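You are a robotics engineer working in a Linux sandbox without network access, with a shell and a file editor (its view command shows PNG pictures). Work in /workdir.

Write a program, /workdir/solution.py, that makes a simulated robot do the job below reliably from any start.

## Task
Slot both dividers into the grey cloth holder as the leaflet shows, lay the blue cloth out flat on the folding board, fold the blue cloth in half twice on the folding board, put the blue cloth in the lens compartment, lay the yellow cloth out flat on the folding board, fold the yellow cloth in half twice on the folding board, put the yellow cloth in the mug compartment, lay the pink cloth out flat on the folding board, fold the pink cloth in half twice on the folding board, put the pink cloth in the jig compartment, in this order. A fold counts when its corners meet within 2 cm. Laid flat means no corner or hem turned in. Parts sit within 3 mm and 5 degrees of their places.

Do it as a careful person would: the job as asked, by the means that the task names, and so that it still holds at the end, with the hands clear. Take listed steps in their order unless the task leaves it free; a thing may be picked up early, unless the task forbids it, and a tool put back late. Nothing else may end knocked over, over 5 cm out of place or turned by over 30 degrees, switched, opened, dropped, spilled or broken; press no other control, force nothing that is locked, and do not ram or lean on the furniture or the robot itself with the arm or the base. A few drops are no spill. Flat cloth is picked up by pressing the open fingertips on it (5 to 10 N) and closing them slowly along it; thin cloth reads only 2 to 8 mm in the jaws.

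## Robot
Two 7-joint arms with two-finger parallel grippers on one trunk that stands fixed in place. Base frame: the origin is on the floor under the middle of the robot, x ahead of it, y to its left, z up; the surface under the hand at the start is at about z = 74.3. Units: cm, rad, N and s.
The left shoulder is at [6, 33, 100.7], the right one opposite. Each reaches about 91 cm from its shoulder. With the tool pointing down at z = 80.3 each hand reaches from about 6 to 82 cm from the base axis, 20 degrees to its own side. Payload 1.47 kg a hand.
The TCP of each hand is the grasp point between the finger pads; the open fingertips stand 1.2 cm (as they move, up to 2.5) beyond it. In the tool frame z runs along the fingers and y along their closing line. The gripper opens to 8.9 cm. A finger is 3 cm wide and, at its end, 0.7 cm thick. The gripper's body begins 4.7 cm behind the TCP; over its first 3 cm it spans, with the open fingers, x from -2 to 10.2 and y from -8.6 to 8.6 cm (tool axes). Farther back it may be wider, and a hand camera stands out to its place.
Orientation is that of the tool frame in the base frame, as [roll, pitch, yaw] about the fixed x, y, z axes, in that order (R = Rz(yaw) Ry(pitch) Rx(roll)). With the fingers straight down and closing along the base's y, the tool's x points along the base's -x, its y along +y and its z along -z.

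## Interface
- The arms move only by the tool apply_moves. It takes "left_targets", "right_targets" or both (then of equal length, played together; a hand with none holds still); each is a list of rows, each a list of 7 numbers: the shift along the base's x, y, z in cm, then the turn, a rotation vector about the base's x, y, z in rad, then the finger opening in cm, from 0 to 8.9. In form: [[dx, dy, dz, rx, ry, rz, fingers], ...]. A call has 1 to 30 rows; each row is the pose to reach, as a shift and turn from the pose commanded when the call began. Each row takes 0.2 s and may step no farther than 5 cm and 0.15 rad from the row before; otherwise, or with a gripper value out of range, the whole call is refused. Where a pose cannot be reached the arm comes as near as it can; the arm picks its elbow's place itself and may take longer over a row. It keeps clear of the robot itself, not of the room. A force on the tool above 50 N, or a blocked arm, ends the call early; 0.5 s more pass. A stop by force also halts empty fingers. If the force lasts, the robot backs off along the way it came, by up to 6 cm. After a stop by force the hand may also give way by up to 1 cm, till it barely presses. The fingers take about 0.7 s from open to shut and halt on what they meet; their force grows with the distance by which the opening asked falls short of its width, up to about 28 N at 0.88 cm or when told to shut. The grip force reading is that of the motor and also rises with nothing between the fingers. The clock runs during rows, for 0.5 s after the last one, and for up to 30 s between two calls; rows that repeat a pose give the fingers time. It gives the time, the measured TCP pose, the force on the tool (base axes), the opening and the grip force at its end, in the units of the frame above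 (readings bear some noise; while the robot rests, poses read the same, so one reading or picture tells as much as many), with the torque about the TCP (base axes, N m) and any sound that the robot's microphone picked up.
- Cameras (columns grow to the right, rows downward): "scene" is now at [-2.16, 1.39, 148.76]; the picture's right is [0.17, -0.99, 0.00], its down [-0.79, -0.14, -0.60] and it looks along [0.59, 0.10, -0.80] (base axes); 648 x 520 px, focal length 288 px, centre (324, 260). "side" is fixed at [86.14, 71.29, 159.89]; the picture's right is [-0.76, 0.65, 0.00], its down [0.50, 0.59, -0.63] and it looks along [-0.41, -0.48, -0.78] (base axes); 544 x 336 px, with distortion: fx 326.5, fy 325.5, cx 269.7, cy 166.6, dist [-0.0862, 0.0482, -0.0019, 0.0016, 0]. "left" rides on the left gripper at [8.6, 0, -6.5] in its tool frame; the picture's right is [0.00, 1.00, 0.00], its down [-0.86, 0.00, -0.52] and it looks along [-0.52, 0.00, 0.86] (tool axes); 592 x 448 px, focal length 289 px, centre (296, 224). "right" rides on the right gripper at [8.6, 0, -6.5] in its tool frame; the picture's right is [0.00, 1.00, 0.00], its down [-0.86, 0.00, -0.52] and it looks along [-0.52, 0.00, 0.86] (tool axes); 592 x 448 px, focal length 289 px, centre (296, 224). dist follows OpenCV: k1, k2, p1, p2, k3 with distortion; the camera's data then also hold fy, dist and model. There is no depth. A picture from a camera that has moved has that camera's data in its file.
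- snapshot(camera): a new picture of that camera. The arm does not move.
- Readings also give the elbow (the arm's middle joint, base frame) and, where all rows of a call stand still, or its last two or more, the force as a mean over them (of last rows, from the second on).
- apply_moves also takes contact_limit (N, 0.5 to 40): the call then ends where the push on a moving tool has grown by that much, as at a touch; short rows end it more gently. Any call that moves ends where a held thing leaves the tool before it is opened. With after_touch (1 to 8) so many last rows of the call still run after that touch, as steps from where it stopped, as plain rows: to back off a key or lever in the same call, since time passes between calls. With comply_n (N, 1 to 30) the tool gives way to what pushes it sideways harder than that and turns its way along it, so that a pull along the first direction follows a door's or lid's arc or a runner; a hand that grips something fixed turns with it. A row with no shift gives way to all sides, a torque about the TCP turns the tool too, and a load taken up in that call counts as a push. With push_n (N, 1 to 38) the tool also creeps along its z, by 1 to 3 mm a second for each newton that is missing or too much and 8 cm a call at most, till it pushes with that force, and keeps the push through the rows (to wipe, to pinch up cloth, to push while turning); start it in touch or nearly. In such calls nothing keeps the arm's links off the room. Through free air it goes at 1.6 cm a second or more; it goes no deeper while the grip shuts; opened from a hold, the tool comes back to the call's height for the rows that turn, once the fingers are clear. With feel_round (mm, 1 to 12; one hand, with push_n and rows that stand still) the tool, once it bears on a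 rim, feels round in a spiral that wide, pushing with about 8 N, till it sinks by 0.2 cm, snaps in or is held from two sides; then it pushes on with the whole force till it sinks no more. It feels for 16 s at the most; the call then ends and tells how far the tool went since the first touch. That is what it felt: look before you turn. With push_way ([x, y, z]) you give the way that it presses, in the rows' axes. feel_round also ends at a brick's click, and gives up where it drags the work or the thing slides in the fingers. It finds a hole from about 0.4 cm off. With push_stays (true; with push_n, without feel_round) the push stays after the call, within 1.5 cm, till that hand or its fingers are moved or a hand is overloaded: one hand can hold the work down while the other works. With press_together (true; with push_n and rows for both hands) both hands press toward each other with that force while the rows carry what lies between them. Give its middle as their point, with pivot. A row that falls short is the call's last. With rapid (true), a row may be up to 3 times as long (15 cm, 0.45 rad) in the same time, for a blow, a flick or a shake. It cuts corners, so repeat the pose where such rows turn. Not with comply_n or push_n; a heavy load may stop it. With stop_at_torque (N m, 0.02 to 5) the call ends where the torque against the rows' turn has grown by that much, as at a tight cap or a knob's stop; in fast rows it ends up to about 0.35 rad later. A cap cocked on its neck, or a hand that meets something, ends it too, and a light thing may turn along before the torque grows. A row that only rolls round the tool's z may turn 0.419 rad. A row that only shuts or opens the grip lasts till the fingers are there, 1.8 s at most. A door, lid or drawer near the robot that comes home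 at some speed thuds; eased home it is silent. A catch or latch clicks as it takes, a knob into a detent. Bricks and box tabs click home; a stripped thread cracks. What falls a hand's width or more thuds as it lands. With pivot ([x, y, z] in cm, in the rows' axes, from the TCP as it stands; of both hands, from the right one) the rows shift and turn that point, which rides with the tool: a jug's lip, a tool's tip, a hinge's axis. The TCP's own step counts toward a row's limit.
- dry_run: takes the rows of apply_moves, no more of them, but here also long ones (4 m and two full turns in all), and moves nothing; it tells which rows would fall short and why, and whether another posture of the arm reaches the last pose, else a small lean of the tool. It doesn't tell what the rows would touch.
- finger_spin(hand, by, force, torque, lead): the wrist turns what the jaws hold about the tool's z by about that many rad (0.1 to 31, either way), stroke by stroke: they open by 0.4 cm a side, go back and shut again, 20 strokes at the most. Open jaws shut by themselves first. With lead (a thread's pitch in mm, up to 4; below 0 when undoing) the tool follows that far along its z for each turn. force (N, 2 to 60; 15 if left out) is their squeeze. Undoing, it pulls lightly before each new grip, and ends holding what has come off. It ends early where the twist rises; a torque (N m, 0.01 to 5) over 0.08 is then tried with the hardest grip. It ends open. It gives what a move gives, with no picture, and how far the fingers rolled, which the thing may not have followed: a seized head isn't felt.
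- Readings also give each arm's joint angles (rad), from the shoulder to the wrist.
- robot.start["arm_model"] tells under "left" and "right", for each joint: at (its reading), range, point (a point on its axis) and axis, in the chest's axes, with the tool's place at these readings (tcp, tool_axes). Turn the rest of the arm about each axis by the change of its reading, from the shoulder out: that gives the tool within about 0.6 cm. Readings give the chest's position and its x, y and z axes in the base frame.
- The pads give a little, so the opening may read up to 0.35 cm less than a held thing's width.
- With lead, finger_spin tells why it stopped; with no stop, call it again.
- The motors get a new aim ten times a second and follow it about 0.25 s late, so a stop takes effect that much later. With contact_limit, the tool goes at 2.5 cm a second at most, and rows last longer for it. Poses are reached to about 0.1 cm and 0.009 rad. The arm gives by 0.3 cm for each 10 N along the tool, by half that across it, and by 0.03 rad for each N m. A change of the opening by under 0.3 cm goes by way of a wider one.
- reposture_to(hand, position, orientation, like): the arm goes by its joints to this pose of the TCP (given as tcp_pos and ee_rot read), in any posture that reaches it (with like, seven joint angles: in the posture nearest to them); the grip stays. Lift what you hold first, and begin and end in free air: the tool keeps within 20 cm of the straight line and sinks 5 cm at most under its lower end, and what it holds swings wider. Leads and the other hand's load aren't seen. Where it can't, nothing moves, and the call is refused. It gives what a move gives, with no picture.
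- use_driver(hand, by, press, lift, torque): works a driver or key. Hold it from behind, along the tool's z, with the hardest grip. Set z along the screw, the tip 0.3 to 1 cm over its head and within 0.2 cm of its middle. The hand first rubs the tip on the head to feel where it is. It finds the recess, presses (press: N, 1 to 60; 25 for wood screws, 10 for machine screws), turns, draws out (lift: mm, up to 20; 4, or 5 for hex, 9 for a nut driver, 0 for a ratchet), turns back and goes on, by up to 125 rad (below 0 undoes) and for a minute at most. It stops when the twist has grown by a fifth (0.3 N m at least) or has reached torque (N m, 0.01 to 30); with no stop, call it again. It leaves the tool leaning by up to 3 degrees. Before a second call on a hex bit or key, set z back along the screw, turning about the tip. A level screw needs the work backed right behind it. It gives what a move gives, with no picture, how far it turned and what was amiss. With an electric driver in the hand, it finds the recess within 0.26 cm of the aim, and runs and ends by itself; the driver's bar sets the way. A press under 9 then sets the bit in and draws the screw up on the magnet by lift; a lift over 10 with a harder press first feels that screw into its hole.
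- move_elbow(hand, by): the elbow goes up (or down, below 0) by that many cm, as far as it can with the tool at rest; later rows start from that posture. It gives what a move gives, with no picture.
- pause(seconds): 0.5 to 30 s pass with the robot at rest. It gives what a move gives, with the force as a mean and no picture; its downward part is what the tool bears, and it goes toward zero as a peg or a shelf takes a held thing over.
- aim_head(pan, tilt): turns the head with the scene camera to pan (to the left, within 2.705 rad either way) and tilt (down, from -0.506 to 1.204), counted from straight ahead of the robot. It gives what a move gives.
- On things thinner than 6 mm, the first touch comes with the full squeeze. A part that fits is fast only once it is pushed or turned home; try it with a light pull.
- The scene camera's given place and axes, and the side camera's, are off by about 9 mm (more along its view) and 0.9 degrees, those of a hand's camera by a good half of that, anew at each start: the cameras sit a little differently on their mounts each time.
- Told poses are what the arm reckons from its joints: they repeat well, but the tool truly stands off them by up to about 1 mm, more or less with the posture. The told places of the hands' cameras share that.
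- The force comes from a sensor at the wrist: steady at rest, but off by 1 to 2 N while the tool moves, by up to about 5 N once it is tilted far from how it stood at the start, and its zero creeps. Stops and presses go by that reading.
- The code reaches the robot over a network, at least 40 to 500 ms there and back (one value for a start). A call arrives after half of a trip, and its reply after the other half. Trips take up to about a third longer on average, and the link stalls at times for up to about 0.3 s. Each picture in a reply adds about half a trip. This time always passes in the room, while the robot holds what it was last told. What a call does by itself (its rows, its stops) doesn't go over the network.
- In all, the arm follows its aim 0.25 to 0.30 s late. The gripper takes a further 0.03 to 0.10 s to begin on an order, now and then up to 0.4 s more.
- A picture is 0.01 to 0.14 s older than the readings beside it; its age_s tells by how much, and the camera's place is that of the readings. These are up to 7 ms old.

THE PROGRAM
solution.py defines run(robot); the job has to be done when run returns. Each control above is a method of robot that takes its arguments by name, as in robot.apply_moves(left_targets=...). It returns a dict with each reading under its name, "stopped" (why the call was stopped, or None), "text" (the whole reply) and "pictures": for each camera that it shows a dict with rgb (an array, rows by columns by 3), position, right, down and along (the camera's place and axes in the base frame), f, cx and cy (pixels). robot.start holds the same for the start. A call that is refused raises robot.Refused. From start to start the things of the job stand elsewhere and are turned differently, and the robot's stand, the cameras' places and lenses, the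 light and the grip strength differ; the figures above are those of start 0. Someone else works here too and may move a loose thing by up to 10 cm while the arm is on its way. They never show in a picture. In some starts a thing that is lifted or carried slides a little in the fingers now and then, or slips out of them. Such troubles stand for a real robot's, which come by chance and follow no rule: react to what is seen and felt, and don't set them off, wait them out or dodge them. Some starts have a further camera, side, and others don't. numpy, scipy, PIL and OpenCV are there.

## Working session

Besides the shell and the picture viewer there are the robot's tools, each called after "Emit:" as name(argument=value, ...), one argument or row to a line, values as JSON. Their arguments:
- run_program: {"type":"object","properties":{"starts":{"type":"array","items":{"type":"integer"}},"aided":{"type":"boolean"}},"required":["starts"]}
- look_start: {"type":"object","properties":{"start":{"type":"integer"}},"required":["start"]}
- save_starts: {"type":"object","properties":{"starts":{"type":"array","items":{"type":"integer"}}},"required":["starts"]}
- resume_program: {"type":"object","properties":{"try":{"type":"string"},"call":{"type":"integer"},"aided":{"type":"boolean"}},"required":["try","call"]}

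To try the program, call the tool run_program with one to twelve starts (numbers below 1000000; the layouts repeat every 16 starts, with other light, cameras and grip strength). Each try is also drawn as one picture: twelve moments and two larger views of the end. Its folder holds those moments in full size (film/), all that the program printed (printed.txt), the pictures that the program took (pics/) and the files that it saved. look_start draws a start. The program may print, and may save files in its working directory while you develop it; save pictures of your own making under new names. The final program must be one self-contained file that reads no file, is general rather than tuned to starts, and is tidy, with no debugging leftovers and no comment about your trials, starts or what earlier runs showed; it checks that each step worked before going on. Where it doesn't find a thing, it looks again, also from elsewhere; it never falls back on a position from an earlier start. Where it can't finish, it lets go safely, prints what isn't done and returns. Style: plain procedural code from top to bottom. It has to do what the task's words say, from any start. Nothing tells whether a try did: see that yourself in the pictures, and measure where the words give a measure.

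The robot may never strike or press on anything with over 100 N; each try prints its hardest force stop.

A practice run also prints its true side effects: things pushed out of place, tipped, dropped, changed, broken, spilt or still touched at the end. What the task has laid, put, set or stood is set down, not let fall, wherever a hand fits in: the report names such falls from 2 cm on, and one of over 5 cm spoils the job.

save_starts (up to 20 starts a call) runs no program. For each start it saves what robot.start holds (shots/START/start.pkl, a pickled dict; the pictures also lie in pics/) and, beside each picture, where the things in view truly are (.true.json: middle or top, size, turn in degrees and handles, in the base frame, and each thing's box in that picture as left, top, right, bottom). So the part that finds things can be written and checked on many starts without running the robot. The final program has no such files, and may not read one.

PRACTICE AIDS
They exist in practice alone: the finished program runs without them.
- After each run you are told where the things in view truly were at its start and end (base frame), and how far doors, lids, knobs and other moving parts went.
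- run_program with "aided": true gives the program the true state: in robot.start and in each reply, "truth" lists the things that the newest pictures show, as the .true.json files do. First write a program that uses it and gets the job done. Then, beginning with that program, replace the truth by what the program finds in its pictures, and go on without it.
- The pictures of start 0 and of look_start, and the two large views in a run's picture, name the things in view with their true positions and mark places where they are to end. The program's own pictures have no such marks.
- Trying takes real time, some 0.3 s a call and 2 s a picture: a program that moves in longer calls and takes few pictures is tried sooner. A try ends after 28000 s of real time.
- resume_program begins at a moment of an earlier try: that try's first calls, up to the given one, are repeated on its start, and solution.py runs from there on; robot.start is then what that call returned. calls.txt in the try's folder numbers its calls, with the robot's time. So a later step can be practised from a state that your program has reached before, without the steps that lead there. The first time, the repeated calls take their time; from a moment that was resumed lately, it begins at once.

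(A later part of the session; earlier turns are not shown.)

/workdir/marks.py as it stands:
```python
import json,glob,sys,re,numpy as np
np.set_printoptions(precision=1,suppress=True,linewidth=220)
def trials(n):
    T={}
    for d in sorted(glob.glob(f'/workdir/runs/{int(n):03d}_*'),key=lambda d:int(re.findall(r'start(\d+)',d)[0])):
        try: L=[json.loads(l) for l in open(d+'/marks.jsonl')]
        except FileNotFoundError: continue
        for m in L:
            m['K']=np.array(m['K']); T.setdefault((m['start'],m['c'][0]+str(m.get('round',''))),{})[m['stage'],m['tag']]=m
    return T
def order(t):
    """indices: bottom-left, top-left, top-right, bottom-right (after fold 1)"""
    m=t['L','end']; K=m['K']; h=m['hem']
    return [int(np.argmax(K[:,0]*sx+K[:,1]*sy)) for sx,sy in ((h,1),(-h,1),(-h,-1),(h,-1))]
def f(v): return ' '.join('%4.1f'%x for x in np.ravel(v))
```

```bash
cd /workdir; cat src/60_fold.py src/99_run.py; cat exp/c3.py exp/once.py exp/e20.py; cat mk.sh
```

```text
# ---------------------------------------------------------------- folding and stowing

def edge_towards(figure, direction):
    """The figure's corners, beginning with the two of the side that faces a direction."""
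    middles = (figure + np.roll(figure, -1, axis=0)) / 2 - figure.mean(axis=0)
    return np.roll(figure, -np.argmax([unit(middle) @ heading(direction) for middle in middles]), axis=0)


def corner_in_view(job, hand, colour, guess, outward):
    """The tip of the corner that points that way near a place, or else the middle of the board."""
    view = look(job, hand)
    points = level_grid(guess - 7, guess + 7, job["board"][2] + 0.4, 10)
    covered = cv2.medianBlur(resample(view, cloth_share(view, colour), points)[0], 3) > 0.5
    found = points[covered, :2]
    return found[(found @ heading(outward)).argmax()] if len(found) else job["board"][:2]


def fold_once(job, colour, outline):
    """Lift the flat cloth by its far corners, lay its lower half down and bring those corners back on to its end.

    Gives the outline of the strip, or None if the fold did not come out well."""
    forward, apart = job["board"][3], CLOTH - 2 * BITE - 0.4
    grips, _ = hem_grips(job, edge_towards(quadrangle(outline), forward)[:2])
    if not take_hem(job, colour, outline, grips):
        return None
    draw_out(job, apart, [(4, HANG + 4), (15, HANG + 4), (15, HANG + 1), (7, HANG - 4), (-8, 7), (-5, 10.5), (-2, 10), (1, 6)])
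    left, right = (corner_in_view(job, h, colour, board_point(job, 7, SIDE[h] * CLOTH / 2), forward + SIDE[h] * np.pi / 4)
                   for h in HANDS)
    V.update(seen_left=rnd(left - job["board"][:2]), seen_right=rnd(right - job["board"][:2])); mark(job, colour, "servo")  #D
    slack, yaw = max(CLOTH - np.linalg.norm(left - right), 0), wrapped(bearing(left - right) - np.pi / 2, forward)
    if slack > 2.6 or abs(yaw - forward) > 0.14 or not holds_cloth(job, HANDS):
        spread(job, apart)
        return None
    x, y = on_board(job, (left + right) / 2)
    y -= 0.7 * np.clip(y, -slack / 2, slack / 2)        # a wave in the lower hem is on the side that falls short
    lay_hem(job, board_point(job, x + 0.25, y - 0.3) - INSET * heading(yaw), yaw, apart, 0.25)
    outline = find_cloth(job, colour, job["board"][:2], 38, 0.4)
    V["fig"] = rnd(on_board(job, quadrangle(outline))); mark(job, colour, "end")  #D
    if fills(outline, (CLOTH, CLOTH / 2), 3.2):
        return outline
    shake_out(job, outline, 11)
    return None


def rolled(hold, xy, z, roll, opening=0.0):
    """The pose with the lower fingertip at a place and the fingers pointing forward by the roll.

    A hold tells which way is forward, to which side the camera stands out and how far the wrist leans to the left."""
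    forward, side, pitch = hold
    turn = Rotation.from_euler("xyz", [-pitch, -roll, forward]).as_matrix()
    shorter = FINGER_LINK - np.sqrt(FINGER_LINK ** 2 - (opening / 2 - 0.9) ** 2)
    middle = np.append(xy, z) + turn @ [np.sign(roll) * opening / 2, 0, -shorter]
    return pose_of(middle, turn @ tool_axes(pose(xy, z, side * np.pi / 2)), forward + side * np.pi / 2, opening)


def scoop(job, hand, point, hold, layers, depth):
    """Grip the cloth flat where it hangs over the table's edge: one finger lifts it from below, the other shuts on it."""
    corner = FINGER / 2 * np.sin(hold[2])
    under = min(job["front"] - on_board(job, point)[0] - 0.3 - corner * np.sin(SCOOP_ROLL), 0.6 * depth)
    room = np.clip(point[0] - PLATFORM - 3, 0, 1)
    low = corner - min(under - 0.05, 1.45 + room) / np.tan(SCOOP_ROLL) - room
    course = [(7, 6, 7.6), (-0.4, 3, 7.6), (-0.9, 1.2, 7.6), (-0.4, -room, 7.6), (under - 0.05, low, 7.6), (under, 0.6, 7.6),
              (depth - 0.4, 0.9, 7.6), (depth, 1.0, 0), (depth - 0.2, 1.4, 2.4)]
    way = [rolled(hold, point + x * heading(hold[0]), job["table"] + z, SCOOP_ROLL, opening) for x, z, opening in course]

    def take(*steps, **options):
        return move(job, {hand: [way[i] for i in steps]}, **options)

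    park(job, [OTHER[hand]])
    if take(0, 1):
        take(2, 3, 4, step=0.5, contact_limit=8)
        for _ in range(3 * take(5, 6, step=0.5, contact_limit=8)):
            take(7, step=0.4, hold=2)
            snap(job, [hand], "scoop"); mark(job, DBG["colour"], "pinched")  #D
            spare = job["reply"][hand + "_opening"] - 0.13 - 0.075 * layers
            if spare < -0.065:
                break
            if spare < 0.15:
                return True
            take(8, step=0.3, hold=2)       # a hem that stands on edge props the fingers apart
        take(6, 2, 1, step=0.5)
    take(0)
    return False


def grip_at_edge(job, hand, colour, outline, aside, share, hold, layers, depth):
    """Turn the cloth's right side to the robot, slide it out over the table's edge and grip it at a share of its length.

    Gives the cloth's corners, with the two that droop reckoned from the far ones, or None."""
    a, b, c, d = edge_towards(quadrangle(outline), job["board"][3] - np.pi / 2)
    left, right = np.linalg.norm(a - d), np.linalg.norm(b - c)
    lengthwise = layers == 2
    inside = 12.0 if lengthwise else 6.8
    goal = board_point(job, job["front"] - 0.3 - 0.6 * depth + inside, aside)
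    for _ in range(6):
        outward = bearing(a + b - c - d) if lengthwise else bearing(c - d) - np.pi / 2
        turn = wrapped(job["board"][3] + np.pi - outward)
        point = (a + b) / 2 - inside * heading(outward)
        log("@edge", rnd(turn), rnd(goal - point), rnd(on_board(job, [a, b, c, d]), 1))  #D
        if abs(turn) > 0.05 * layers or np.any(np.abs(on_board(job, goal) - on_board(job, point)) > (0.35, 1.5)):
            shove(job, point, outward + (not lengthwise) * np.pi / 2, goal, turn)
        elif V.update(fig=rnd(on_board(job, [a, b, c, d]))) or mark(job, colour, "ready"): pass  #D
        elif scoop(job, hand, a + share * (b - a), hold, layers, depth):
            return a, b, c, d
        outline = find_cloth(job, colour, goal + (left / 2 - inside) * heading(job["board"][3]), 42, 0.2 * layers)
        mark(job, colour, "shoved")  #D
        a, b, c, d = edge_towards(quadrangle(outline), job["board"][3] + np.pi)
        if max(abs(np.linalg.norm(a - d) - left), abs(np.linalg.norm(b - c) - right)) > 3.5:
            break
        a, b = d + left * unit(a - d), c + right * unit(b - c)
    return None


def carry(job, hand, way, step, hold=0):
    """Move the hand with the cloth in it. If that is lost on the way, the hand opens and goes up."""
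    move(job, {hand: way}, step=step, hold=hold)
    if holds_cloth(job, [hand]):
        return True
    let_cloth_go(job, [hand])
    return False


def slip_out(job, hand, goal, hold, z, roll, travel):
    """Raise the upper finger and draw the lower one out from under the edge."""
    back = -np.sign(roll) * heading(hold[0])
    mark(job, DBG["colour"], "held"); snap(job, [hand], "held")  #D
    move(job, {hand: rolled(hold, goal, z, roll, 2.4)}, step=0.3, hold=2)
    move(job, {hand: [rolled(hold, goal + travel * back, z + 0.3, roll * 0.7, 2.4),
                      rolled(hold, goal + (travel + 0.4) * back, z + 5, roll * 0.5, 2.4)]}, step=0.8)
    mark(job, DBG["colour"], "out")  #D


def pat(job, hand, point, outward):
    """Press the edge of a cloth down with the shut fingers, coming from inside so that it can't turn in."""
    yaw = job["pose"][hand][3]
    course = [(4.5, 7), (4.5, 3.4), (2.2, 2.4), (1.5, 1.5)]
    move(job, {hand: [holding_pose(job, hand, point - x * heading(outward), job["board"][2] + z, yaw, (0, 0))
                      for x, z in course]}, step=1.5)
    touch_down(job, hand, job["board"][2], step=0.4)
    mark(job, DBG["colour"], "pat")  #D
    clear_cloth(job, [hand])


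def midline(job):
    """Where the robot's middle lies across the board."""
    return on_board(job, np.mean(list(job["shoulder"].values()), axis=0))[1]


def fold_again(job, colour, outline):
    """Take one end of the strip at the table's edge and lay it on the other end. The outline then, or None."""
    forward, ahead = job["board"][3], heading(job["board"][3])
    aside = np.clip(midline(job) + 8, -8, 8)
    hold = forward, -1, np.arcsin(np.clip((midline(job) - aside - 8) / HAND_LENGTH, 0, 0.6))
    share, low, roll = V["share2"], 1.8, V["roll2"]
    figure = grip_at_edge(job, "left", colour, outline, aside, share, hold, 2, SCOOP_DEPTH)
    if figure is None:
        return None
    a, b, c, d = figure
    point = a + share * (b - a)
    start = point + SCOOP_DEPTH * ahead
    goal = c + (point - b) - (FLAP + 1.5 * (point - b) @ ahead) * ahead
    arc = [rolled(hold, start + (goal - start) * (t / 2 + (1 - np.cos(np.pi * t)) / 4),
                  job["board"][2] + 0.9 + (low - 0.9) * t + 8.3 * np.sin(np.pi * t), SCOOP_ROLL + t * (roll - SCOOP_ROLL))
           for t in np.linspace(0, 1, 13)[1:]]
    if not carry(job, "left", arc, 1.6):
        return None
    slip_out(job, "left", goal, hold, job["board"][2] + low, roll, 3.0)
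    pat(job, "left", c + 1.7 * unit(d - c), forward)
    outline = find_cloth(job, colour, (c + d) / 2 - CLOTH / 4 * ahead, 30, 0.8)
    V["fig"] = rnd(on_board(job, quadrangle(outline))); mark(job, colour, "end")  #D
    return outline if fills(outline, (CLOTH / 2 + 0.5, CLOTH / 2 + 0.5), 2.8) else None


def stow(job, colour, outline):
    """Take the folded cloth by its hems, tip it up, and tip it down again in its compartment. True if it lies there."""
    forward, centre = job["board"][3], from_frame(job["holder"], LABELS[colour])[:2]
    floor = job["board"][2] + HOLDER_FLOOR
    aside = min(max(midline(job) - 3, -8), midline(job) + 8) if midline(job) < 12 else midline(job) - 10
    hold, share, hang, low, roll = (forward, 1, 0), V["share3"], CLOTH / 2 - 3, 1.25, 0.42
    figure = grip_at_edge(job, "right", colour, outline, aside, share, hold, 4, V["depth3"])
    if figure is None:
        return False
    point = figure[0] + share * (figure[1] - figure[0])
    angles = np.linspace(0, np.pi / 2, 6)
    up = [rolled(hold, point + (SCOOP_DEPTH + 0.9 * hang * (1 - np.cos(t))) * heading(forward),
                 floor + 1 + hang * np.sin(t), SCOOP_ROLL - V["pivot"] * t) for t in angles[1:]]
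    cramped = np.linalg.norm(centre - job["shoulder"]["right"][:2]) < 50 or centre[0] < PLATFORM + 30
    hold = wrapped(job["holder"][3], forward, np.pi / 2) - cramped * np.pi / 2, 1, 0
    ahead, left = heading(hold[0]), heading(hold[0] + np.pi / 2)
    goal = centre - 2.8 * ahead + (0.5 - share) * hang * left
    down = [rolled(hold, goal + 0.9 * hang * (1 - np.cos(t)) * ahead, floor + low + (hang + 1 - low) * np.sin(t),
                   roll - V["pivot"] * t) for t in angles[::-1]]
    down = [within_reach(job, "right", q) for q in [changed(down[0], by=(*-3 * ahead, z)) for z in (9, 2.5)] + down]
    if not (carry(job, "right", up + [changed(up[-1], by=(0, 0, 9))], 1.6) and carry(job, "right", down[:1], 2.5, 2)
            and not mark(job, colour, "up")  #D
            and carry(job, "right", down[1:], 1.2)):
        return False
    slip_out(job, "right", goal, hold, floor + low, roll, 2.2)
    if V["pat3"]:
        pat(job, "right", centre - 6.2 * ahead - 4.6 * left, hold[0] + np.pi)
    outline = find_cloth(job, colour, centre, 30, 0.8)
    V["fig"] = rnd(on_board(job, quadrangle(outline))); mark(job, colour, "end")  #D
    return np.linalg.norm(middle_of(outline) - centre) < 2.5 and 0.2 < area_of(outline) / CLOTH ** 2 < 0.33


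# ---------------------------------------------------------------- the job

def put_away(job, colour):
    """Lay a cloth out, fold it twice and stow it. After a step that did not come out well, begin it anew."""
    place = None
    for _ in range(6):
        DBG["round"] = _; variants(job, colour, _); stage("L", colour)  #D
        outline = lay_out(job, colour, place)
        place = job["board"][:2]
        stage("F1", colour)  #D
        outline = fold_once(job, colour, outline)
        stage("F2", colour)  #D
        if outline is not None:
            outline = fold_again(job, colour, outline)
        stage("S", colour)  #D
        if outline is not None and stow(job, colour, outline):
            return
    raise Unfinished("its folds would not come out well")


def let_all_go(job):
    """Set down whatever a hand still holds, open the fingers and take the hands up."""
    for hand in HANDS:
        if job["opening"][hand] == 0 and job["reply"][hand + "_opening"] > 0.02:
            touch_down(job, hand, WORK_LEVEL + 1.5, step=0.5)
        set_fingers(job, [hand], max(job["opening"][hand], 2.4), 3)
        rise(job, [hand], WORK_LEVEL + 20, step=2)


def run(robot):
    job = connect(robot)
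    steps = [(f"slot the {colour} divider", slot_divider, colour) for colour in SLOTS]
    steps += [(f"lay out, fold and stow the {colour} cloth", put_away, colour) for colour in LABELS]
    try:
        survey(job)
        while steps:
            _, step, colour = steps[0]
            step(job, colour)
            steps.pop(0)
        park(job)
    except (Unfinished, robot.Refused) as trouble:
        log("@FAIL", trouble)  #D
        let_all_go(job)
        print(f"Stopped, as {trouble}. Not done: " + "; ".join(text for text, _, _ in steps))
import os, json
START = int(os.getcwd().split("start")[-1].split("_")[0]) if "start" in os.getcwd() else 0
def mark(job, c, tag):
    t = truth(c + " cloth")
    if t is None: return
    with open("marks.jsonl", "a") as f:
        f.write(json.dumps(dict(start=START, c=c, round=DBG.get("round", 0), call=DBG["calls"], pic=DBG["n"], stage=DBG.get("stage"), tag=tag, K=rnd(np.array(t["own_corners"]) - job["board"][:3]), open=t["lies_open"], top=round(t["top_z"] - 74.3, 1),
            hands={h: rnd(job["pose"][h][:3] - job["board"][:3]) + [job["reply"][h + "_opening"]] for h in HANDS}, V=V, t=job["reply"]["time"])) + "\n")
def snap(job, hands, tag):
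    old = DBG.get("tag"); DBG["tag"] = "z " + tag
    for h in hands: photo(job, h)
    DBG["tag"] = old
def stage(name, c):
    DBG["stage"] = name; DBG["colour"] = c; DBG["tag"] = name + " " + c
def closeup(job, hand, c, xy, tag):
    old = DBG.get("tag"); DBG["tag"] = "c " + tag + " " + c
    look_at(job, hand, [*xy, job["board"][2]], 19)
    DBG["tag"] = old
def corners(c): return np.array(truth(c + " cloth")["own_corners"])[:, :2]
def dump(job, colour):
    stage("dump", colour)
    for _ in range(3):
        o = find_cloth(job, colour, job["board"][:2]); m = middle_of(o)
        if holder_gap(job, m) < 0: return
        park(job, ["left"]); grip = pose(m, job["board"][2], 0, opening=6)
        if hover(job, {"right": grip}) and pinch(job, "right", grip, (0, 0)):
            u = from_frame(job["holder"], [8.6, -8.6, 0])[:2]; q = pose(m, 98, 0)
            move(job, {"right": [q, changed(q, xy=u), changed(q, xy=u, z=80)]}); let_cloth_go(job, ["right"]); return
        let_cloth_go(job, ["right"])
def put_away(job, colour):
    place = None; DBG["limit"] = job["reply"]["time"] + LIMIT
    try:
        for n in range(2):
            DBG["round"] = n; variants(job, colour, n); stage("L", colour)
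            outline = lay_out(job, colour, place); place = job["board"][:2]
            stage("F1", colour); DBG["bad"] = 0
            outline = fold_once(job, colour, outline)
            if outline is not None or DBG["bad"]: break
        DBG["limit"] = 1e9
        stage("F2", colour)
        if outline is not None: outline = fold_again(job, colour, outline)
        stage("S", colour)
        if outline is not None and stow(job, colour, outline): return
    except Unfinished as e:
        log("@FAIL", colour, e)
    DBG["limit"] = 1e9
    if colour != "pink": dump(job, colour)
def shake_out(job, *a):
    DBG["bad"] = 1
_find_cloth = find_cloth
def find_cloth(job, *a):
    if job["reply"]["time"] > END or DBG["stage"] == "L" and job["reply"]["time"] > DBG["limit"]: raise Unfinished("time")
    return _find_cloth(job, *a)
LIMIT, END = 330, 1330
def variants(job, colour, n):
    k = START + 5 * list(LABELS).index(colour)
    r = np.random.RandomState(START * 100 + 10 * list(LABELS).index(colour) + n); pick = lambda *xs: xs[r.randint(len(xs))]
    V["slant"], V["bite"], V["inset"] = [(0.785, 5.4, 2), (-0.785, 5.4, 2), (pick(-0.785, 0.785), 6.8, 3.2), (0, 6.4, 0)][k % 4]
    V.update(high=(1.2, 5, 9)[k % 3], share2=(0.62, 0.75, 0.86)[k // 2 % 3], roll2=pick(-0.4, -0.55), share3=pick(0.72, 0.84), depth3=pick(2.5, 3.0), pivot=0.15)
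#!/bin/bash
cd /workdir; cat src/*.py exp/dbg.py "$@" > solution.py; python3 -m py_compile solution.py; python3 undefined.py solution.py; date
```

```bash
cd /workdir; cat exp/dbg.py exp/known.py; ls; nproc
```

```text
import time, pickle, builtins
def log(*a):
    with open("log.txt", "a") as f: f.write(" ".join(map(str, a)) + "\n")
def rnd(a, n=2): return np.round(np.asarray(a, float), n).tolist()
DBG = {"n": 0, "truth": None, "calls": 0}
_send = send
def send(job, rows, **options):
    import inspect
    t = time.time()
    r = _send(job, rows, **options)
    DBG["truth"] = r.get("truth") or DBG["truth"]; DBG["calls"] += 1
    who = ">".join([f.function for f in inspect.stack(0)[1:5] if f.function not in ("move", "g", "<module>", "_run_code", "_run_module_as_main")][:2][::-1])
    s = f"  #{DBG['calls']} [{who}] t={r['time']}"
    for h in rows:
        s += f" | {h[0]} {rnd(job['pose'][h][:6])} F={r[h+'_wrist_force']} o={r[h+'_opening']} g={r[h+'_grasp_force']}"
        if DBG.get("joints"): s += f" T={r[h+'_ft_torque']} j={rnd(r[h+'_joint angles'])}"
    extra = [l[:170] for l in r["text"].split("\n") if not l.startswith(("time", "stops so far", "left_", "right_", "chest", "head pan", "left joints", "right joints"))]
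    extra = ["TOUCH" if "changed by as much as was asked" in e else "!! " + e for e in extra]
    log(s, *extra)
    if DBG.get('show'): show(DBG['show'])
    return r
_photo = photo
def photo(job, camera):
    r = job["robot"].snapshot(camera=camera); DBG["calls"] += 1
    p = dict(r["pictures"][camera], camera=camera)
    DBG["truth"] = r.get("truth") or DBG["truth"]
    DBG["n"] += 1
    p["id"] = DBG["n"]
    d = dict(p, truth=r.get("truth"), mount={h: m.copy() for h, m in job["mount"].items()}, pose={h: q.copy() for h, q in job["pose"].items()}, tag=DBG.get("tag"),
             known={k: job[k] for k in ("board", "holder", "shoulder", "tint") if k in job})
    d["rgb"] = cv2.imencode(".png", p["rgb"])[1]
    pickle.dump(d, open(f"p{DBG['n']:03d}.pkl", "wb"))
    log(f"  #{DBG['calls']} photo p{DBG['n']:03d} {camera} {DBG.get('tag')}")
    return p
def truth(name):
    T = DBG["truth"]
    for t in (T["things"] if isinstance(T, dict) else T or []):
        if t["name"] == name: return t
def show(name):
    t = truth(name)
    log("   TRUTH", name, None if t is None else {k: t[k] for k in t if k not in ("name", "box", "size")})
def short(r):
    if isinstance(r, np.ndarray): return rnd(r) if r.size < 20 else r.shape
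    if isinstance(r, (float, np.floating)): return round(float(r), 2)
    if isinstance(r, np.bool_): return bool(r)
    if isinstance(r, (tuple, list)): return [short(x) for x in r[:6]]
    if isinstance(r, dict): return "view" if "rgb" in r else "job" if "robot" in r else {k: short(x) for k, x in r.items()}
    return r
def traced(*names):
    for name in names:
        def wrap(f, name):
            def g(*a, **k):
                old = DBG.get("tag"); DBG["tag"] = name
                try: r = f(*a, **k)
                finally: DBG["tag"] = old
                log("@" + name, *[x for x in a if isinstance(x, str)], "->", str(short(r)).replace(",", "").replace("'", "")[:300]); return r
            return g
        globals()[name] = wrap(globals()[name], name)
def layout():
    return int(np.argmin(np.linalg.norm(np.array([[50.0, 13.5, 42.8, 45.5], [50.0, -1.5, 42.3, 26.6], [40.0, -21.5, 33.3, 11.3], [50.0, 13.5, 42.8, 45.9], [45.0, -6.5, 35.3, 20.9], [45.0, 3.5, 35.7, 30.3], [50.0, 3.5, 42.0, 37.3], [45.0, -1.5, 37.6, 30.0], [45.0, 3.5, 39.4, 35.0], [45.0, 3.5, 37.0, 34.0], [45.0, 3.5, 38.0, 36.1], [45.0, 3.5, 36.4, 34.9], [50.0, 13.5, 40.8, 45.5], [40.0, -31.5, 34.0, 3.1], [50.0, 8.5, 44.8, 41.0], [55.0, 3.5, 50.0, 34.2]]) - (truth("folding board")["top"][:2] + truth("blue cloth")["centre"][:2]), axis=1)))
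KNOWN = {0: {'mount': {'left': [0.686728893037338, 0.2852685420144246, 0.31852363857296506, -0.011061793020575555, -0.006466524819119706, -0.0005466859512868856], 'right': [-0.1793128363145419, -0.2838646952596092, 0.23255345347593886, 0.002159790018092569, -0.005222611029342372, 0.005160632761524252]}, 'board': [50.01939986526895, 13.367141805811453, 74.34000349276548, -0.0008899234203666515], 'holder': [52.50607981538224, -23.554146667306178, 74.51168896435868, -0.0004801551440326105], 'front': -18.94999999999987, 'level': {'left': 74.38000165526655, 'right': 74.30000533026438}}, 1: {'mount': {'left': [0.18292902889282026, -0.036831341443672984, 0.20981737781427184, -0.005827333504543683, -0.0012836835350824073, 0.004407087674585116], 'right': [0.039461735607596166, -0.2689172273408127, 0.40688517781774025, -0.0015047624287204517, -0.00376540195737258, 0.0033130603646247783]}, 'board': [50.095217185175464, -1.576888820132659, 74.27001535723811, -0.0023418865794383762], 'holder': [52.5883802856675, -38.62102270075759, 74.40734504094671, -0.0011986272894850382], 'front': -19.049999999999873, 'level': {'left': 74.24002270721654, 'right': 74.30000800725968}}, 10: {'mount': {'left': [-0.20748856657266607, -0.054719903237077365, -1.0379466633115702, 0.0054382925483127285, 0.003154220322566219, 0.00692377303165364], 'right': [-0.22435750234194893, -0.06339412651814787, -0.05743807511953605, -0.001124103021098553, 0.008171326890441609, 0.004404590185610818]}, 'board': [44.9676591023787, 3.4712810475492675, 74.27502071122052, 0.0011242199981798145], 'holder': [47.51637881103608, -33.5296619121496, 74.3845581860329, 0.0017223988038682586], 'front': -18.94999999999987, 'level': {'left': 74.28002071122052, 'right': 74.27002071122051}}, 13: {'mount': {'left': [0.06576568344355653,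 -0.4377341422102287, -1.0958428731709322, 0.001887506271643813, 0.0056766811521275756, -0.0017140334019548733], 'right': [0.02506651945810422, 0.26992984300474954, -0.5343347339676037, -0.004726121829306074, 0.007087335041273665, -0.00606352715501635]}, 'board': [39.89539861952646, -31.43212930357444, 74.3431956862535, 0.00046969234153661915], 'holder': [42.40788334930544, -68.47656878327832, 74.49710473009436, 9.836737280437109e-05], 'front': -18.94999999999987, 'level': {'left': 74.38638604224262, 'right': 74.30000533026438}}, 14: {'mount': {'left': [-0.07329995804237853, -0.021499567106794473, -0.11451561207729478, 0.0032748035746081117, -0.0019308306805015415, -0.006698654614578901], 'right': [0.1403573514143649, 0.9838392727477707, -0.6108247183430259, 0.002190702699765975, -0.003782400391073357, 0.0026578889547893433]}, 'board': [49.91885735358881, 8.517312020250987, 74.2900191457155, 0.00066080674610284], 'holder': [52.52678046101257, -28.50458840004876, 74.39158415477162, 0.0012682951897930422], 'front': -18.94999999999987, 'level': {'left': 74.29001145525666, 'right': 74.29002683617435}}, 15: {'mount': {'left': [0.48895065112101416, 0.3731780317076807, -0.06169873654480799, -0.0017731472664603812, 0.01019505591678742, 0.005765376059046134], 'right': [-0.1573865403383916, 0.5685983615378866, -0.550239542259779, 0.0028656188836813255, -0.006559424028808837, 0.0048680382700762425]}, 'board': [54.97688269341856, 3.510759782474318, 74.28000555726359, 0.0009951557056725644], 'holder': [57.46361470848618, -33.47575333372624, 74.44706942216791, 0.001463777535085399], 'front': -18.94999999999987, 'level': {'left': 74.27000800725968, 'right': 74.29000310726752}}, 2: {'mount': {'left': [-0.06576080962492427, 0.0388726424478986, -0.17959676447647782, -0.0014644280775117468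, -0.005208844006745213, 0.005590731061879428], 'right': [-0.010995462835234568, 0.050213619207577706, -0.8043500932281245, 0.0038862317424589246, -0.0006070787943014367, 0.007132472520559532]}, 'board': [40.01452875038292, -21.52006056045306, 74.32000092926614, 0.001874757459727597], 'holder': [42.48179621100452, -58.47761925613949, 74.41437588073595, 0.0010952734653660245], 'front': -18.94999999999987, 'level': {'left': 74.36000142826539, 'right': 74.28000043026688}}, 4: {'mount': {'left': [0.20906370523199685, -0.4229497847635492, 0.1678578731976464, 0.017947391732111923, 0.004859579653644424, -0.00034241514308016316], 'right': [0.43636198015557304, -0.0360898814754628, -0.2948812685074934, -0.004353353046104984, 0.006975167468981515, -0.0028613649311102925]}, 'board': [44.96813119667472, -6.281248514549981, 74.27000655526162, 0.0006704071453629669], 'holder': [47.60932600631187, -43.37738498302051, 74.42373176383, 0.0021905223106531615], 'front': -18.94999999999987, 'level': {'left': 74.28000800725968, 'right': 74.26000510326355}}, 5: {'mount': {'left': [0.2791991456279988, -0.2989800991281316, 0.08460260572417669, 0.0016317526443720433, 0.0025104556594439144, 0.0015654695823005761], 'right': [-0.05363508387593444, 0.24403664743092982, -0.4237966230501857, -0.0072726438213539, 0.004757276387040904, 0.0034200323611462166]}, 'board': [44.924248912045705, 3.3929566051967766, 74.29001596971895, 0.00039020240589086527], 'holder': [47.479180904492225, -33.5105102472634, 74.35118002790576, -0.0003540560737096327], 'front': -18.94999999999987, 'level': {'left': 74.28002683617436, 'right': 74.30000510326356}}, 6: {'mount': {'left': [-0.31212173258095866, 0.19397875495064065, -0.14744925899443811, -0.0075915695745883685, -0.002499674053237332, 0.00015576132050427845], 'right':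 [0.46696670064793677, 0.35368077685025573, 1.0960654381800372, 0.0034350453535312063, -0.006201466793638097, -0.0027954747367583957]}, 'board': [49.94663751593249, 3.4970091126096836, 74.29502806116083, -0.0006273802923498138], 'holder': [52.53662004210933, -33.50061781686597, 74.46689429532773, -0.0005080251981180277], 'front': -18.94999999999987, 'level': {'left': 74.28003541110115, 'right': 74.31002071122052}}, 7: {'mount': {'left': [0.1546744164931009, 0.566848852222531, 0.642443924273515, -0.0016953901373392359, 0.00777721534550909, -0.0035734388025324914], 'right': [-0.1785241247266561, -0.17891722409738703, -0.19617853983475383, 0.0022872546160650044, 0.005200116983042871, 0.0006504860871272251]}, 'board': [44.96944455393079, -1.4854162197506273, 74.2500143592401, -0.0001284073376651142], 'holder': [47.38274677320058, -38.54883537156593, 74.43221015166361, 0.0007796931452720024], 'front': -18.94999999999987, 'level': {'left': 74.30002071122051, 'right': 74.20000800725968}}, 9: {'mount': {'left': [-0.32632730027327994, 0.21814274243308124, -0.5049240600345811, -0.0015726853908014317, -0.0008205856675012039, -0.004652333357512912], 'right': [0.3067892668296103, -0.2912342986043047, -0.35968763185478103, 0.0056154413578651235, 0.011821974144326126, -0.009247492601409052]}, 'board': [45.04725488295308, 3.4795441203721973, 74.33501435924009, 0.0006825688676726216], 'holder': [47.60536907938772, -33.47550452018341, 74.44317366857075, -0.0007601142570678749], 'front': -18.94999999999987, 'level': {'left': 74.33000800725968, 'right': 74.34002071122052}}}
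def resumed(robot):
    job = connect(robot); k = KNOWN[START]
    job["mount"] = {h: np.array(m) for h, m in k["mount"].items()}
    job["board"], job["holder"] = np.array(k["board"]), np.array(k["holder"])
    job["table"] = job["board"][2] - BOARD_THICK; job["level"] = k["level"]; job["front"] = k["front"]; job["others"] = []
    return job
__pycache__
af.py
all.py
at.sh
cc.py
colstat.py
d1.py
d2.py
d3.py
d40.py
d40b.py
ed.py
exp
f1.py
f2.py
first.py
flat.py
flat2.py
kn.py
last.sh
lg.py
looks.py
m39.py
marks.py
mk.py
mk.sh
mont.py
off.py
pics
pics.py
pid.py
pp.py
res.py
runs
s36.py
s38.py
s40.py
seq.py
shape.py
shots
sl.py
solution.py
src
src_017
src_018
src_025
src_035
src_036
src_038
src_040
src_042
st.py
stages.py
start0
t1.py
t2.py
t3.py
t4.py
t5.py
t6.py
t7.py
t_cal.py
t_cal2.py
undefined.py
view
zoom.py
zz.py
2
```

```bash
cd /workdir; cat st.py d3.py looks.py ed.py; python3 st.py 045 | head -80
```

```text
from marks import *
D=lambda K,n=2:np.linalg.norm((K[:,None]-K[None])[...,:n],axis=2).max()
def rounds(n):
    for d in sorted(glob.glob(f'/workdir/runs/{int(n):03d}_*'),key=lambda d:int(d.split('start')[-1])):
        try: A=[json.loads(l) for l in open(d+'/marks.jsonl')]
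        except FileNotFoundError: continue
        for m in A: m['K']=np.array(m['K'])
        for c in ('blue','yellow','pink'):
            for r in range(20):
                L=[m for m in A if m['c']==c and m['round']==r]
                if L: yield '%3d%s%d'%(L[0]['start'],c[0],r),L,{(m['stage'],m['tag']):m for m in L}
def idx(t):
    K=t['L','end']['K']; return [int(np.argmax(K[:,0]*sx+K[:,1]*sy)) for sx,sy in ((-1,1),(1,1),(1,-1),(-1,-1))]
if __name__=='__main__':
  for name,L,t in rounds(sys.argv[1]):
    acts=''.join(m['tag'][0]+('%d'%min(99,100*m['open']) if len(sys.argv)>2 else '') for m in L if m['stage']=='L' and re.match('fetch|pull$|turn|spread|unfold|comb|over',m['tag']))
    s=name+' %-6s'%acts
    if ('L','end') in t: s+=' %.2f'%t['L','end']['open']; i=idx(t)
    if ('F1','end') in t:
        K=t['F1','end']['K'][i]; s+=' F1 %s |%s z%.1f'%(f((K[1]-K[0])[:2]),f((K[2]-K[3])[:2]),K[:,2].max())
    elif ('F1','servo') in t: V=t['F1','servo']['V']; s+=' abort %s %s'%(f(V['seen_left']),f(V['seen_right']))
    if ('F2','end') in t:
        K=t['F2','end']['K'][i]; s+=' F2 %s z%.1f D %.1f'%(f((K[3]-K[0])[:2]),K[:,2].max(),D(K))
    if ('S','end') in t: K=t['S','end']['K']; s+=' S %.1f (%.1f)'%(D(K),D(K,3))
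    print(s,'@%d'%L[-1]['t'])
from st import *
for name,L,t in rounds(sys.argv[1]):
    if ('S','end') not in t: continue
    i=idx(t); g=lambda tag:t['S',tag]['K'][i]; H=lambda tag:np.array(t['S',tag]['hands']['right']); V=t['S','end']['V']
    v=g('held').mean(0)-H('held')[:3]; R=np.array([[0,1,0],[-1,0,0],[0,0,1]]) if v[1]>0 else np.eye(3)
    r=lambda tag,R:f(((g(tag)[1:]-g(tag)[0])@R)[:,:2])
    print(name,'D',f([D(t['F2','end']['K'])]+[D(g(k)) for k in('ready','pinched','held','out','end')]),'o%.2f'%H('pinched')[3],'rdy',r('ready',np.eye(3)),'|out',r('out',R),'|end',r('end',R),'z',f([np.ptp(g(k)[:,2]) for k in ('out','end')]),*[V.get(k) for k in sys.argv[2:]],'p%d'%t['S','pinched']['pic'])
from shape import *
import json
# looks.py run rounds cols px [max] : the look before each action / at each end
ims=[]; n=int(sys.argv[3]); k=float(sys.argv[4]); mx=int(sys.argv[5]) if len(sys.argv)>5 else 99
for a in sys.argv[2].split(','):
    s,c,r=re.match(r'(\d+)(\D)(\d*)',a).groups(); c={'b':'blue','y':'yellow','p':'pink'}[c]
    d=f'/workdir/runs/{int(sys.argv[1]):03d}_start{s}'
    M=[m for m in map(json.loads,open(d+'/marks.jsonl')) if m['c']==c and (not r or str(m['round']) in r) and re.match('fetch|pull$|turn|spread|unfold|end|comb|over',m['tag'])][:mx]
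    ims+=[draw(load(f"{d}/p{m['pic']:03d}.pkl"),c,k,18,text=f"{s}{c[0]}{m['round']} {m['pic']} {m['stage']} {m['tag']}") for m in M]
mont(ims,'/workdir/view/a.png',n,1); print(len(ims))
import re,glob
def sub(name, new):
    for path in glob.glob('/workdir/src/*.py'):
        s=open(path).read()
        m=re.search(r'^def '+name+r'\(.*?(?=^def |^# -----|\Z)', s, re.S|re.M)
        if m:
            open(path,'w').write(s[:m.start()]+(new.strip('\n')+'\n\n\n' if new.strip() else '')+s[m.end():]); return
    raise KeyError(name)
def rep(old, new):
    hits=[p for p in glob.glob('/workdir/src/*.py') for _ in range(open(p).read().count(old))]
    assert len(hits)==1,(old,hits)
    s=open(hits[0]).read(); open(hits[0],'w').write(s.replace(old,new))
 96b0 fsstuuusuuust @479
 97b0 fts    0.98 F1  0.1 -3.8 | 0.5  0.1 z0.2 F2 -0.8  1.3 z1.0 D 4.3 S 5.2 (5.2) @576
 97y0 fssttst @901
 98b0 fsststs @512
100b0 ffts   0.97 F1  0.2  0.1 | 0.1  0.5 z0.3 F2 -0.8 -0.3 z0.9 D 1.4 S 1.4 (1.5) @527
100y0 fs     0.98 F1  0.7  0.3 |-0.2  0.7 z0.5 F2 -1.6 -1.5 z0.7 D 2.2 @882
101b0 fstssts @552
105b0 fs     1.00 F1 -0.4  0.8 | 1.2  1.2 z0.3 F2 -0.4  0.4 z1.2 D 2.1 S 2.4 (2.6) @583
105y0 fuussts 0.97 F1  0.7 -0.3 | 0.5  0.2 z0.5 F2 -1.3 -0.6 z1.0 D 1.4 @1107
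106b0 fssts  0.99 F1  0.5  0.5 | 0.2  0.8 z0.5 F2 -0.5 -0.6 z1.6 D 1.8 S 1.2 (1.6) @623
106y0 fssts  0.98 F1 -0.4 -0.8 | 0.3 -0.5 z0.8 F2 -2.1  0.7 z1.0 D 2.2 S 3.0 (3.1) @1069
106p0 fts    1.00 F1  0.5 -0.2 |-0.2  0.4 z0.4 F2 -0.8 -1.1 z0.9 D 1.4 @1322
109b0 ftstss 1.00 F1 -0.1 -0.2 | 0.4  0.3 z0.5 F2 -2.9  0.4 z1.9 D 2.9 S 2.9 (3.2) @681
109y0 fstsst 0.98 F1  1.5 -0.5 | 0.3 -0.1 z0.2 F2 -2.7 -0.6 z1.9 D 2.8 S 3.6 (3.6) @1191
109p0 fsts   @1366
110b0 fsstsst @542
111b0 fts    0.98 F1  0.4  0.3 |-0.1  0.6 z0.4 F2 -0.5 -0.6 z0.8 D 1.2 S 1.2 (1.3) @491
111y0 ftttttttttttttt @811
```

```bash
cd /workdir; python3 st.py 042 v; grep -n "def grab" -A22 src_042/50_cloth.py; grep -n "def drag" -A16 src_042/50_cloth.py;  grep -n "def fetch_cloth" -A16 src_042/50_cloth.py
```

```text
  0b0 f47s65s86 1.00 F1 -0.9  0.4 |-0.3  0.8 z0.5 F2 -0.8  0.1 z1.9 D 1.5 S 2.5 (2.6) @488
  0y0 f32s56 0.98 F1 -0.4 -0.3 |-0.7  0.3 z0.9 F2 -0.3  0.0 z0.6 D 3.1 @770
  0y1 u28u32t49s55s62t64s65t71s72t81s82s94t95t94s93s92 @1429
  1b0 f53t93s98 0.99 F1  0.1 -0.5 |-0.6  1.2 z0.9 F2  0.3 -0.4 z1.1 D 1.1 S 1.3 (1.3) @469
  1y0 f32s59s63t89s91 0.99 F1 -0.4 -0.3 |-0.1  0.2 z0.7 F2 -0.8  0.0 z1.0 D 0.8 S 1.6 (1.7) @877
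  1p0 f99t91s92 1.00 abort  5.4  9.9  6.7 -13.4 @1051
  1p1        1.00 F1 -0.1  0.1 |-0.5  0.5 z1.2 F2  0.4 -0.5 z0.9 D 0.8 S 1.3 (1.3) @1240
  2b0 f44s67t73s75t95s98 0.99 F1 -0.5  0.9 |-0.2  1.1 z1.2 F2  0.6 -0.2 z1.0 D 0.9 S 1.0 (1.2) @615
  2y0 f32s63 1.00 F1 -0.2  0.9 |-0.2  1.4 z0.6 F2  0.8  0.2 z0.4 D 1.1 S 1.1 (1.1) @907
  2p0 f99t92s92 1.00 abort  1.7 11.7  5.6 -13.7 @1073
  2p1        1.00 abort  5.1  9.4  7.3 -12.5 @1139
  2p2        1.00 abort  1.9 12.1  6.5 -13.3 @1206
  2p3        1.00 abort  1.8 11.9  6.2 -13.5 @1270
  3b0 f50s89 0.99 F1 -0.3 -0.1 | 0.0  0.5 z0.5 F2 -0.9 -0.1 z1.0 D 0.9 S 1.2 (1.3) @461
  3y0 f33t59s59s68t78s79t91s90 0.98 F1  0.7 -0.6 |-1.4  0.0 z0.5 F2 -0.9 -0.8 z1.3 D 3.0 S 2.7 (2.8) @979
  3p0 f53t83s83 1.00 F1  0.2 -0.7 |-0.2  1.1 z0.9 F2 -0.3 -0.5 z1.4 D 0.7 S 1.0 (1.3) @1267
  4b0 f50t94s96s97 0.98 F1  0.2 -1.6 |-1.0 -0.5 z1.0 @592
  4b1 u51t44s43t70s84t81s87s86t89s89t82s89s90t89s89 0.96 F1 -2.9 -1.2 | 0.2  0.8 z0.6 F2 -0.3  0.8 z1.4 D 3.1 @1402
  6b0 f50t87s93s98 0.99 F1  0.6  0.5 |-0.9  0.2 z0.9 F2  0.4 -1.0 z0.7 D 1.6 S 1.9 (1.9) @589
  6y0 f32s60s94t98s99 1.00 F1 -0.2 -0.3 | 0.3  0.4 z0.5 @900
  6y1 s27t27s28s31s31t32t33s33s34s34 @1430
  8b0 f47s97 1.00 F1 -0.3 -0.5 |-0.3 -0.2 z0.7 F2 -1.2  0.2 z0.6 D 1.3 S 1.6 (1.6) @471
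  8y0 f33s54 0.97 F1 -0.1  0.1 |-0.5  5.3 z0.3 @616
  8y1 s28s30t32s33s37t37s38t40s38s40t39s37t37s39s39t39s41 @1444
 10b0 f52t68s69 1.00 F1 -0.3  0.4 | 0.6  1.0 z0.8 F2  0.2  0.9 z1.1 D 0.9 S 1.4 (1.6) @577
 10y0 f31t76s84t80s81s88t87s88t97s98 0.99 abort  2.6  9.9  3.5 -10.0 @1138
 10y1        0.99 abort  4.4  9.8  4.4 -10.2 @1215
 10y2        0.98 abort  4.3  9.8  4.2 -10.2 @1291
 11b0 f52t97s98 0.99 abort  5.4 12.0  1.8 -12.9 @333
 11b1        1.00 F1 -0.4 -0.6 |-0.6 -0.2 z1.2 F2 -1.0  0.1 z0.6 D 1.0 S 5.3 (8.2) @525
 11b2 u27t28s31t37s37s39t39s39t63s64t64s67t64s66s73t70s72t94 0.94 abort  3.8 11.5  3.0 -11.2 @1321
 13b0 f52t75s76t77s79 0.99 F1 -0.8  0.2 |-0.2  0.6 z0.8 F2 -7.1  5.8 z0.9 D 9.2 @577
 13b1 u27t34s34s35t28s30s55t61s65s77t82s82s77t78s79s77t77 @1381
 15b0 f49t92s94 1.00 F1 -0.6  1.0 |-0.3  0.9 z0.8 F2  1.1 -0.1 z0.7 D 1.1 S 1.5 (1.5) @464
 15y0 f34s70s68t72s76s67t71s74s86 0.97 F1 -1.8 -0.9 | 1.2 -0.9 z1.0 F2 -2.7  1.0 z1.6 D 2.9 @1005
 15y1 u28t31s31t31t33t34s34s28t30s35t48s50 @1430
185:def grab(job, hand, outline, point, depth):
186-    """Pinch a crumpled cloth some way inside a point of its outline. True if it is held."""
187-    inward = bearing(middle_of(outline) - point)
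188-    xy = point + depth * heading(inward)
189-    grip = pose(xy, ground(job, xy), wrapped(inward + np.pi / 2, azimuth(job, hand, xy), np.pi), opening=5.0)
190-    park(job, [OTHER[hand]])
191-    if hover(job, {hand: grip}) and pinch(job, hand, grip, (0, 0)):
192-        return True
193-    let_cloth_go(job, [hand])
194-    return False
195-
196-
197-def drag(job, hand, way, turn):
198-    """Pull the held cloth along points (x, y, height) of the board, turning the hand, and let it go."""
199-    yaws = job["pose"][hand][3] + turn * np.minimum(np.linspace(0, 1.5, len(way)), 1)
200-    points = from_frame(job["board"], way)
201-    if move(job, {hand: [reaching(job, hand, pose(p, p[2], yaw)) for p, yaw in zip(points, yaws)]}, step=2.2):
202-        move(job, {hand: changed(commanded(job, hand), opening=4, by=unit(points[-1] - points[-2])[:2])}, hold=2)
203-    let_cloth_go(job, [hand])
204-
205-
206-def apart_from_others(job, point):
207-    """How far a point is from the other cloths, including what may be hidden of them."""
197:def drag(job, hand, way, turn):
198-    """Pull the held cloth along points (x, y, height) of the board, turning the hand, and let it go."""
199-    yaws = job["pose"][hand][3] + turn * np.minimum(np.linspace(0, 1.5, len(way)), 1)
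200-    points = from_frame(job["board"], way)
201-    if move(job, {hand: [reaching(job, hand, pose(p, p[2], yaw)) for p, yaw in zip(points, yaws)]}, step=2.2):
202-        move(job, {hand: changed(commanded(job, hand), opening=4, by=unit(points[-1] - points[-2])[:2])}, hold=2)
203-    let_cloth_go(job, [hand])
204-
205-
206-def apart_from_others(job, point):
207-    """How far a point is from the other cloths, including what may be hidden of them."""
208-    return min((-depth_in(cv2.convexHull(o.astype(np.float32)), point) for o in job["others"]), default=99.0)
209-
210-
211-def leading_point(job, outline, towards, attempt):
212-    """A point of the outline by which to pull the cloth that way: a corner if there is one, away from other cloths."""
213-    middle = middle_of(outline)
220:def fetch_cloth(job, outline, attempt):
221-    """Drag a cloth from the table on to the board, which also pulls it open."""
222-    middle = middle_of(outline)
223-    hand = nearer_hand(job, middle)
224-    side = SIDE[hand]
225-    point = leading_point(job, outline, heading(job["board"][3] - side * 2.0), attempt)
226-    if grab(job, hand, outline, point, 2.0 + 1.5 * (attempt % 2)):
227-        x, y = on_board(job, job["pose"][hand])
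228-        way = [(x, y - side, 1.2), (min(x, 6), min(y * side - 3, 18) * side, 1.2), (7, 10 * side, 1.2),
229-               (7, 4 * side, 1.2), (-1, -5 * side, 1.2), (-8, -12 * side, 1.1)]
230-        drag(job, hand, way, wrapped(job["board"][3] - side * 2.36 - bearing(point - middle)))
231-
232-
233-def pull_open(job, outline, attempt):
234-    """Draw a corner of a bunched cloth out as far as the board allows, having made room for that."""
235-    middle = middle_of(outline)
236-    point = leading_point(job, outline, heading(2.4 * attempt), 0)
```

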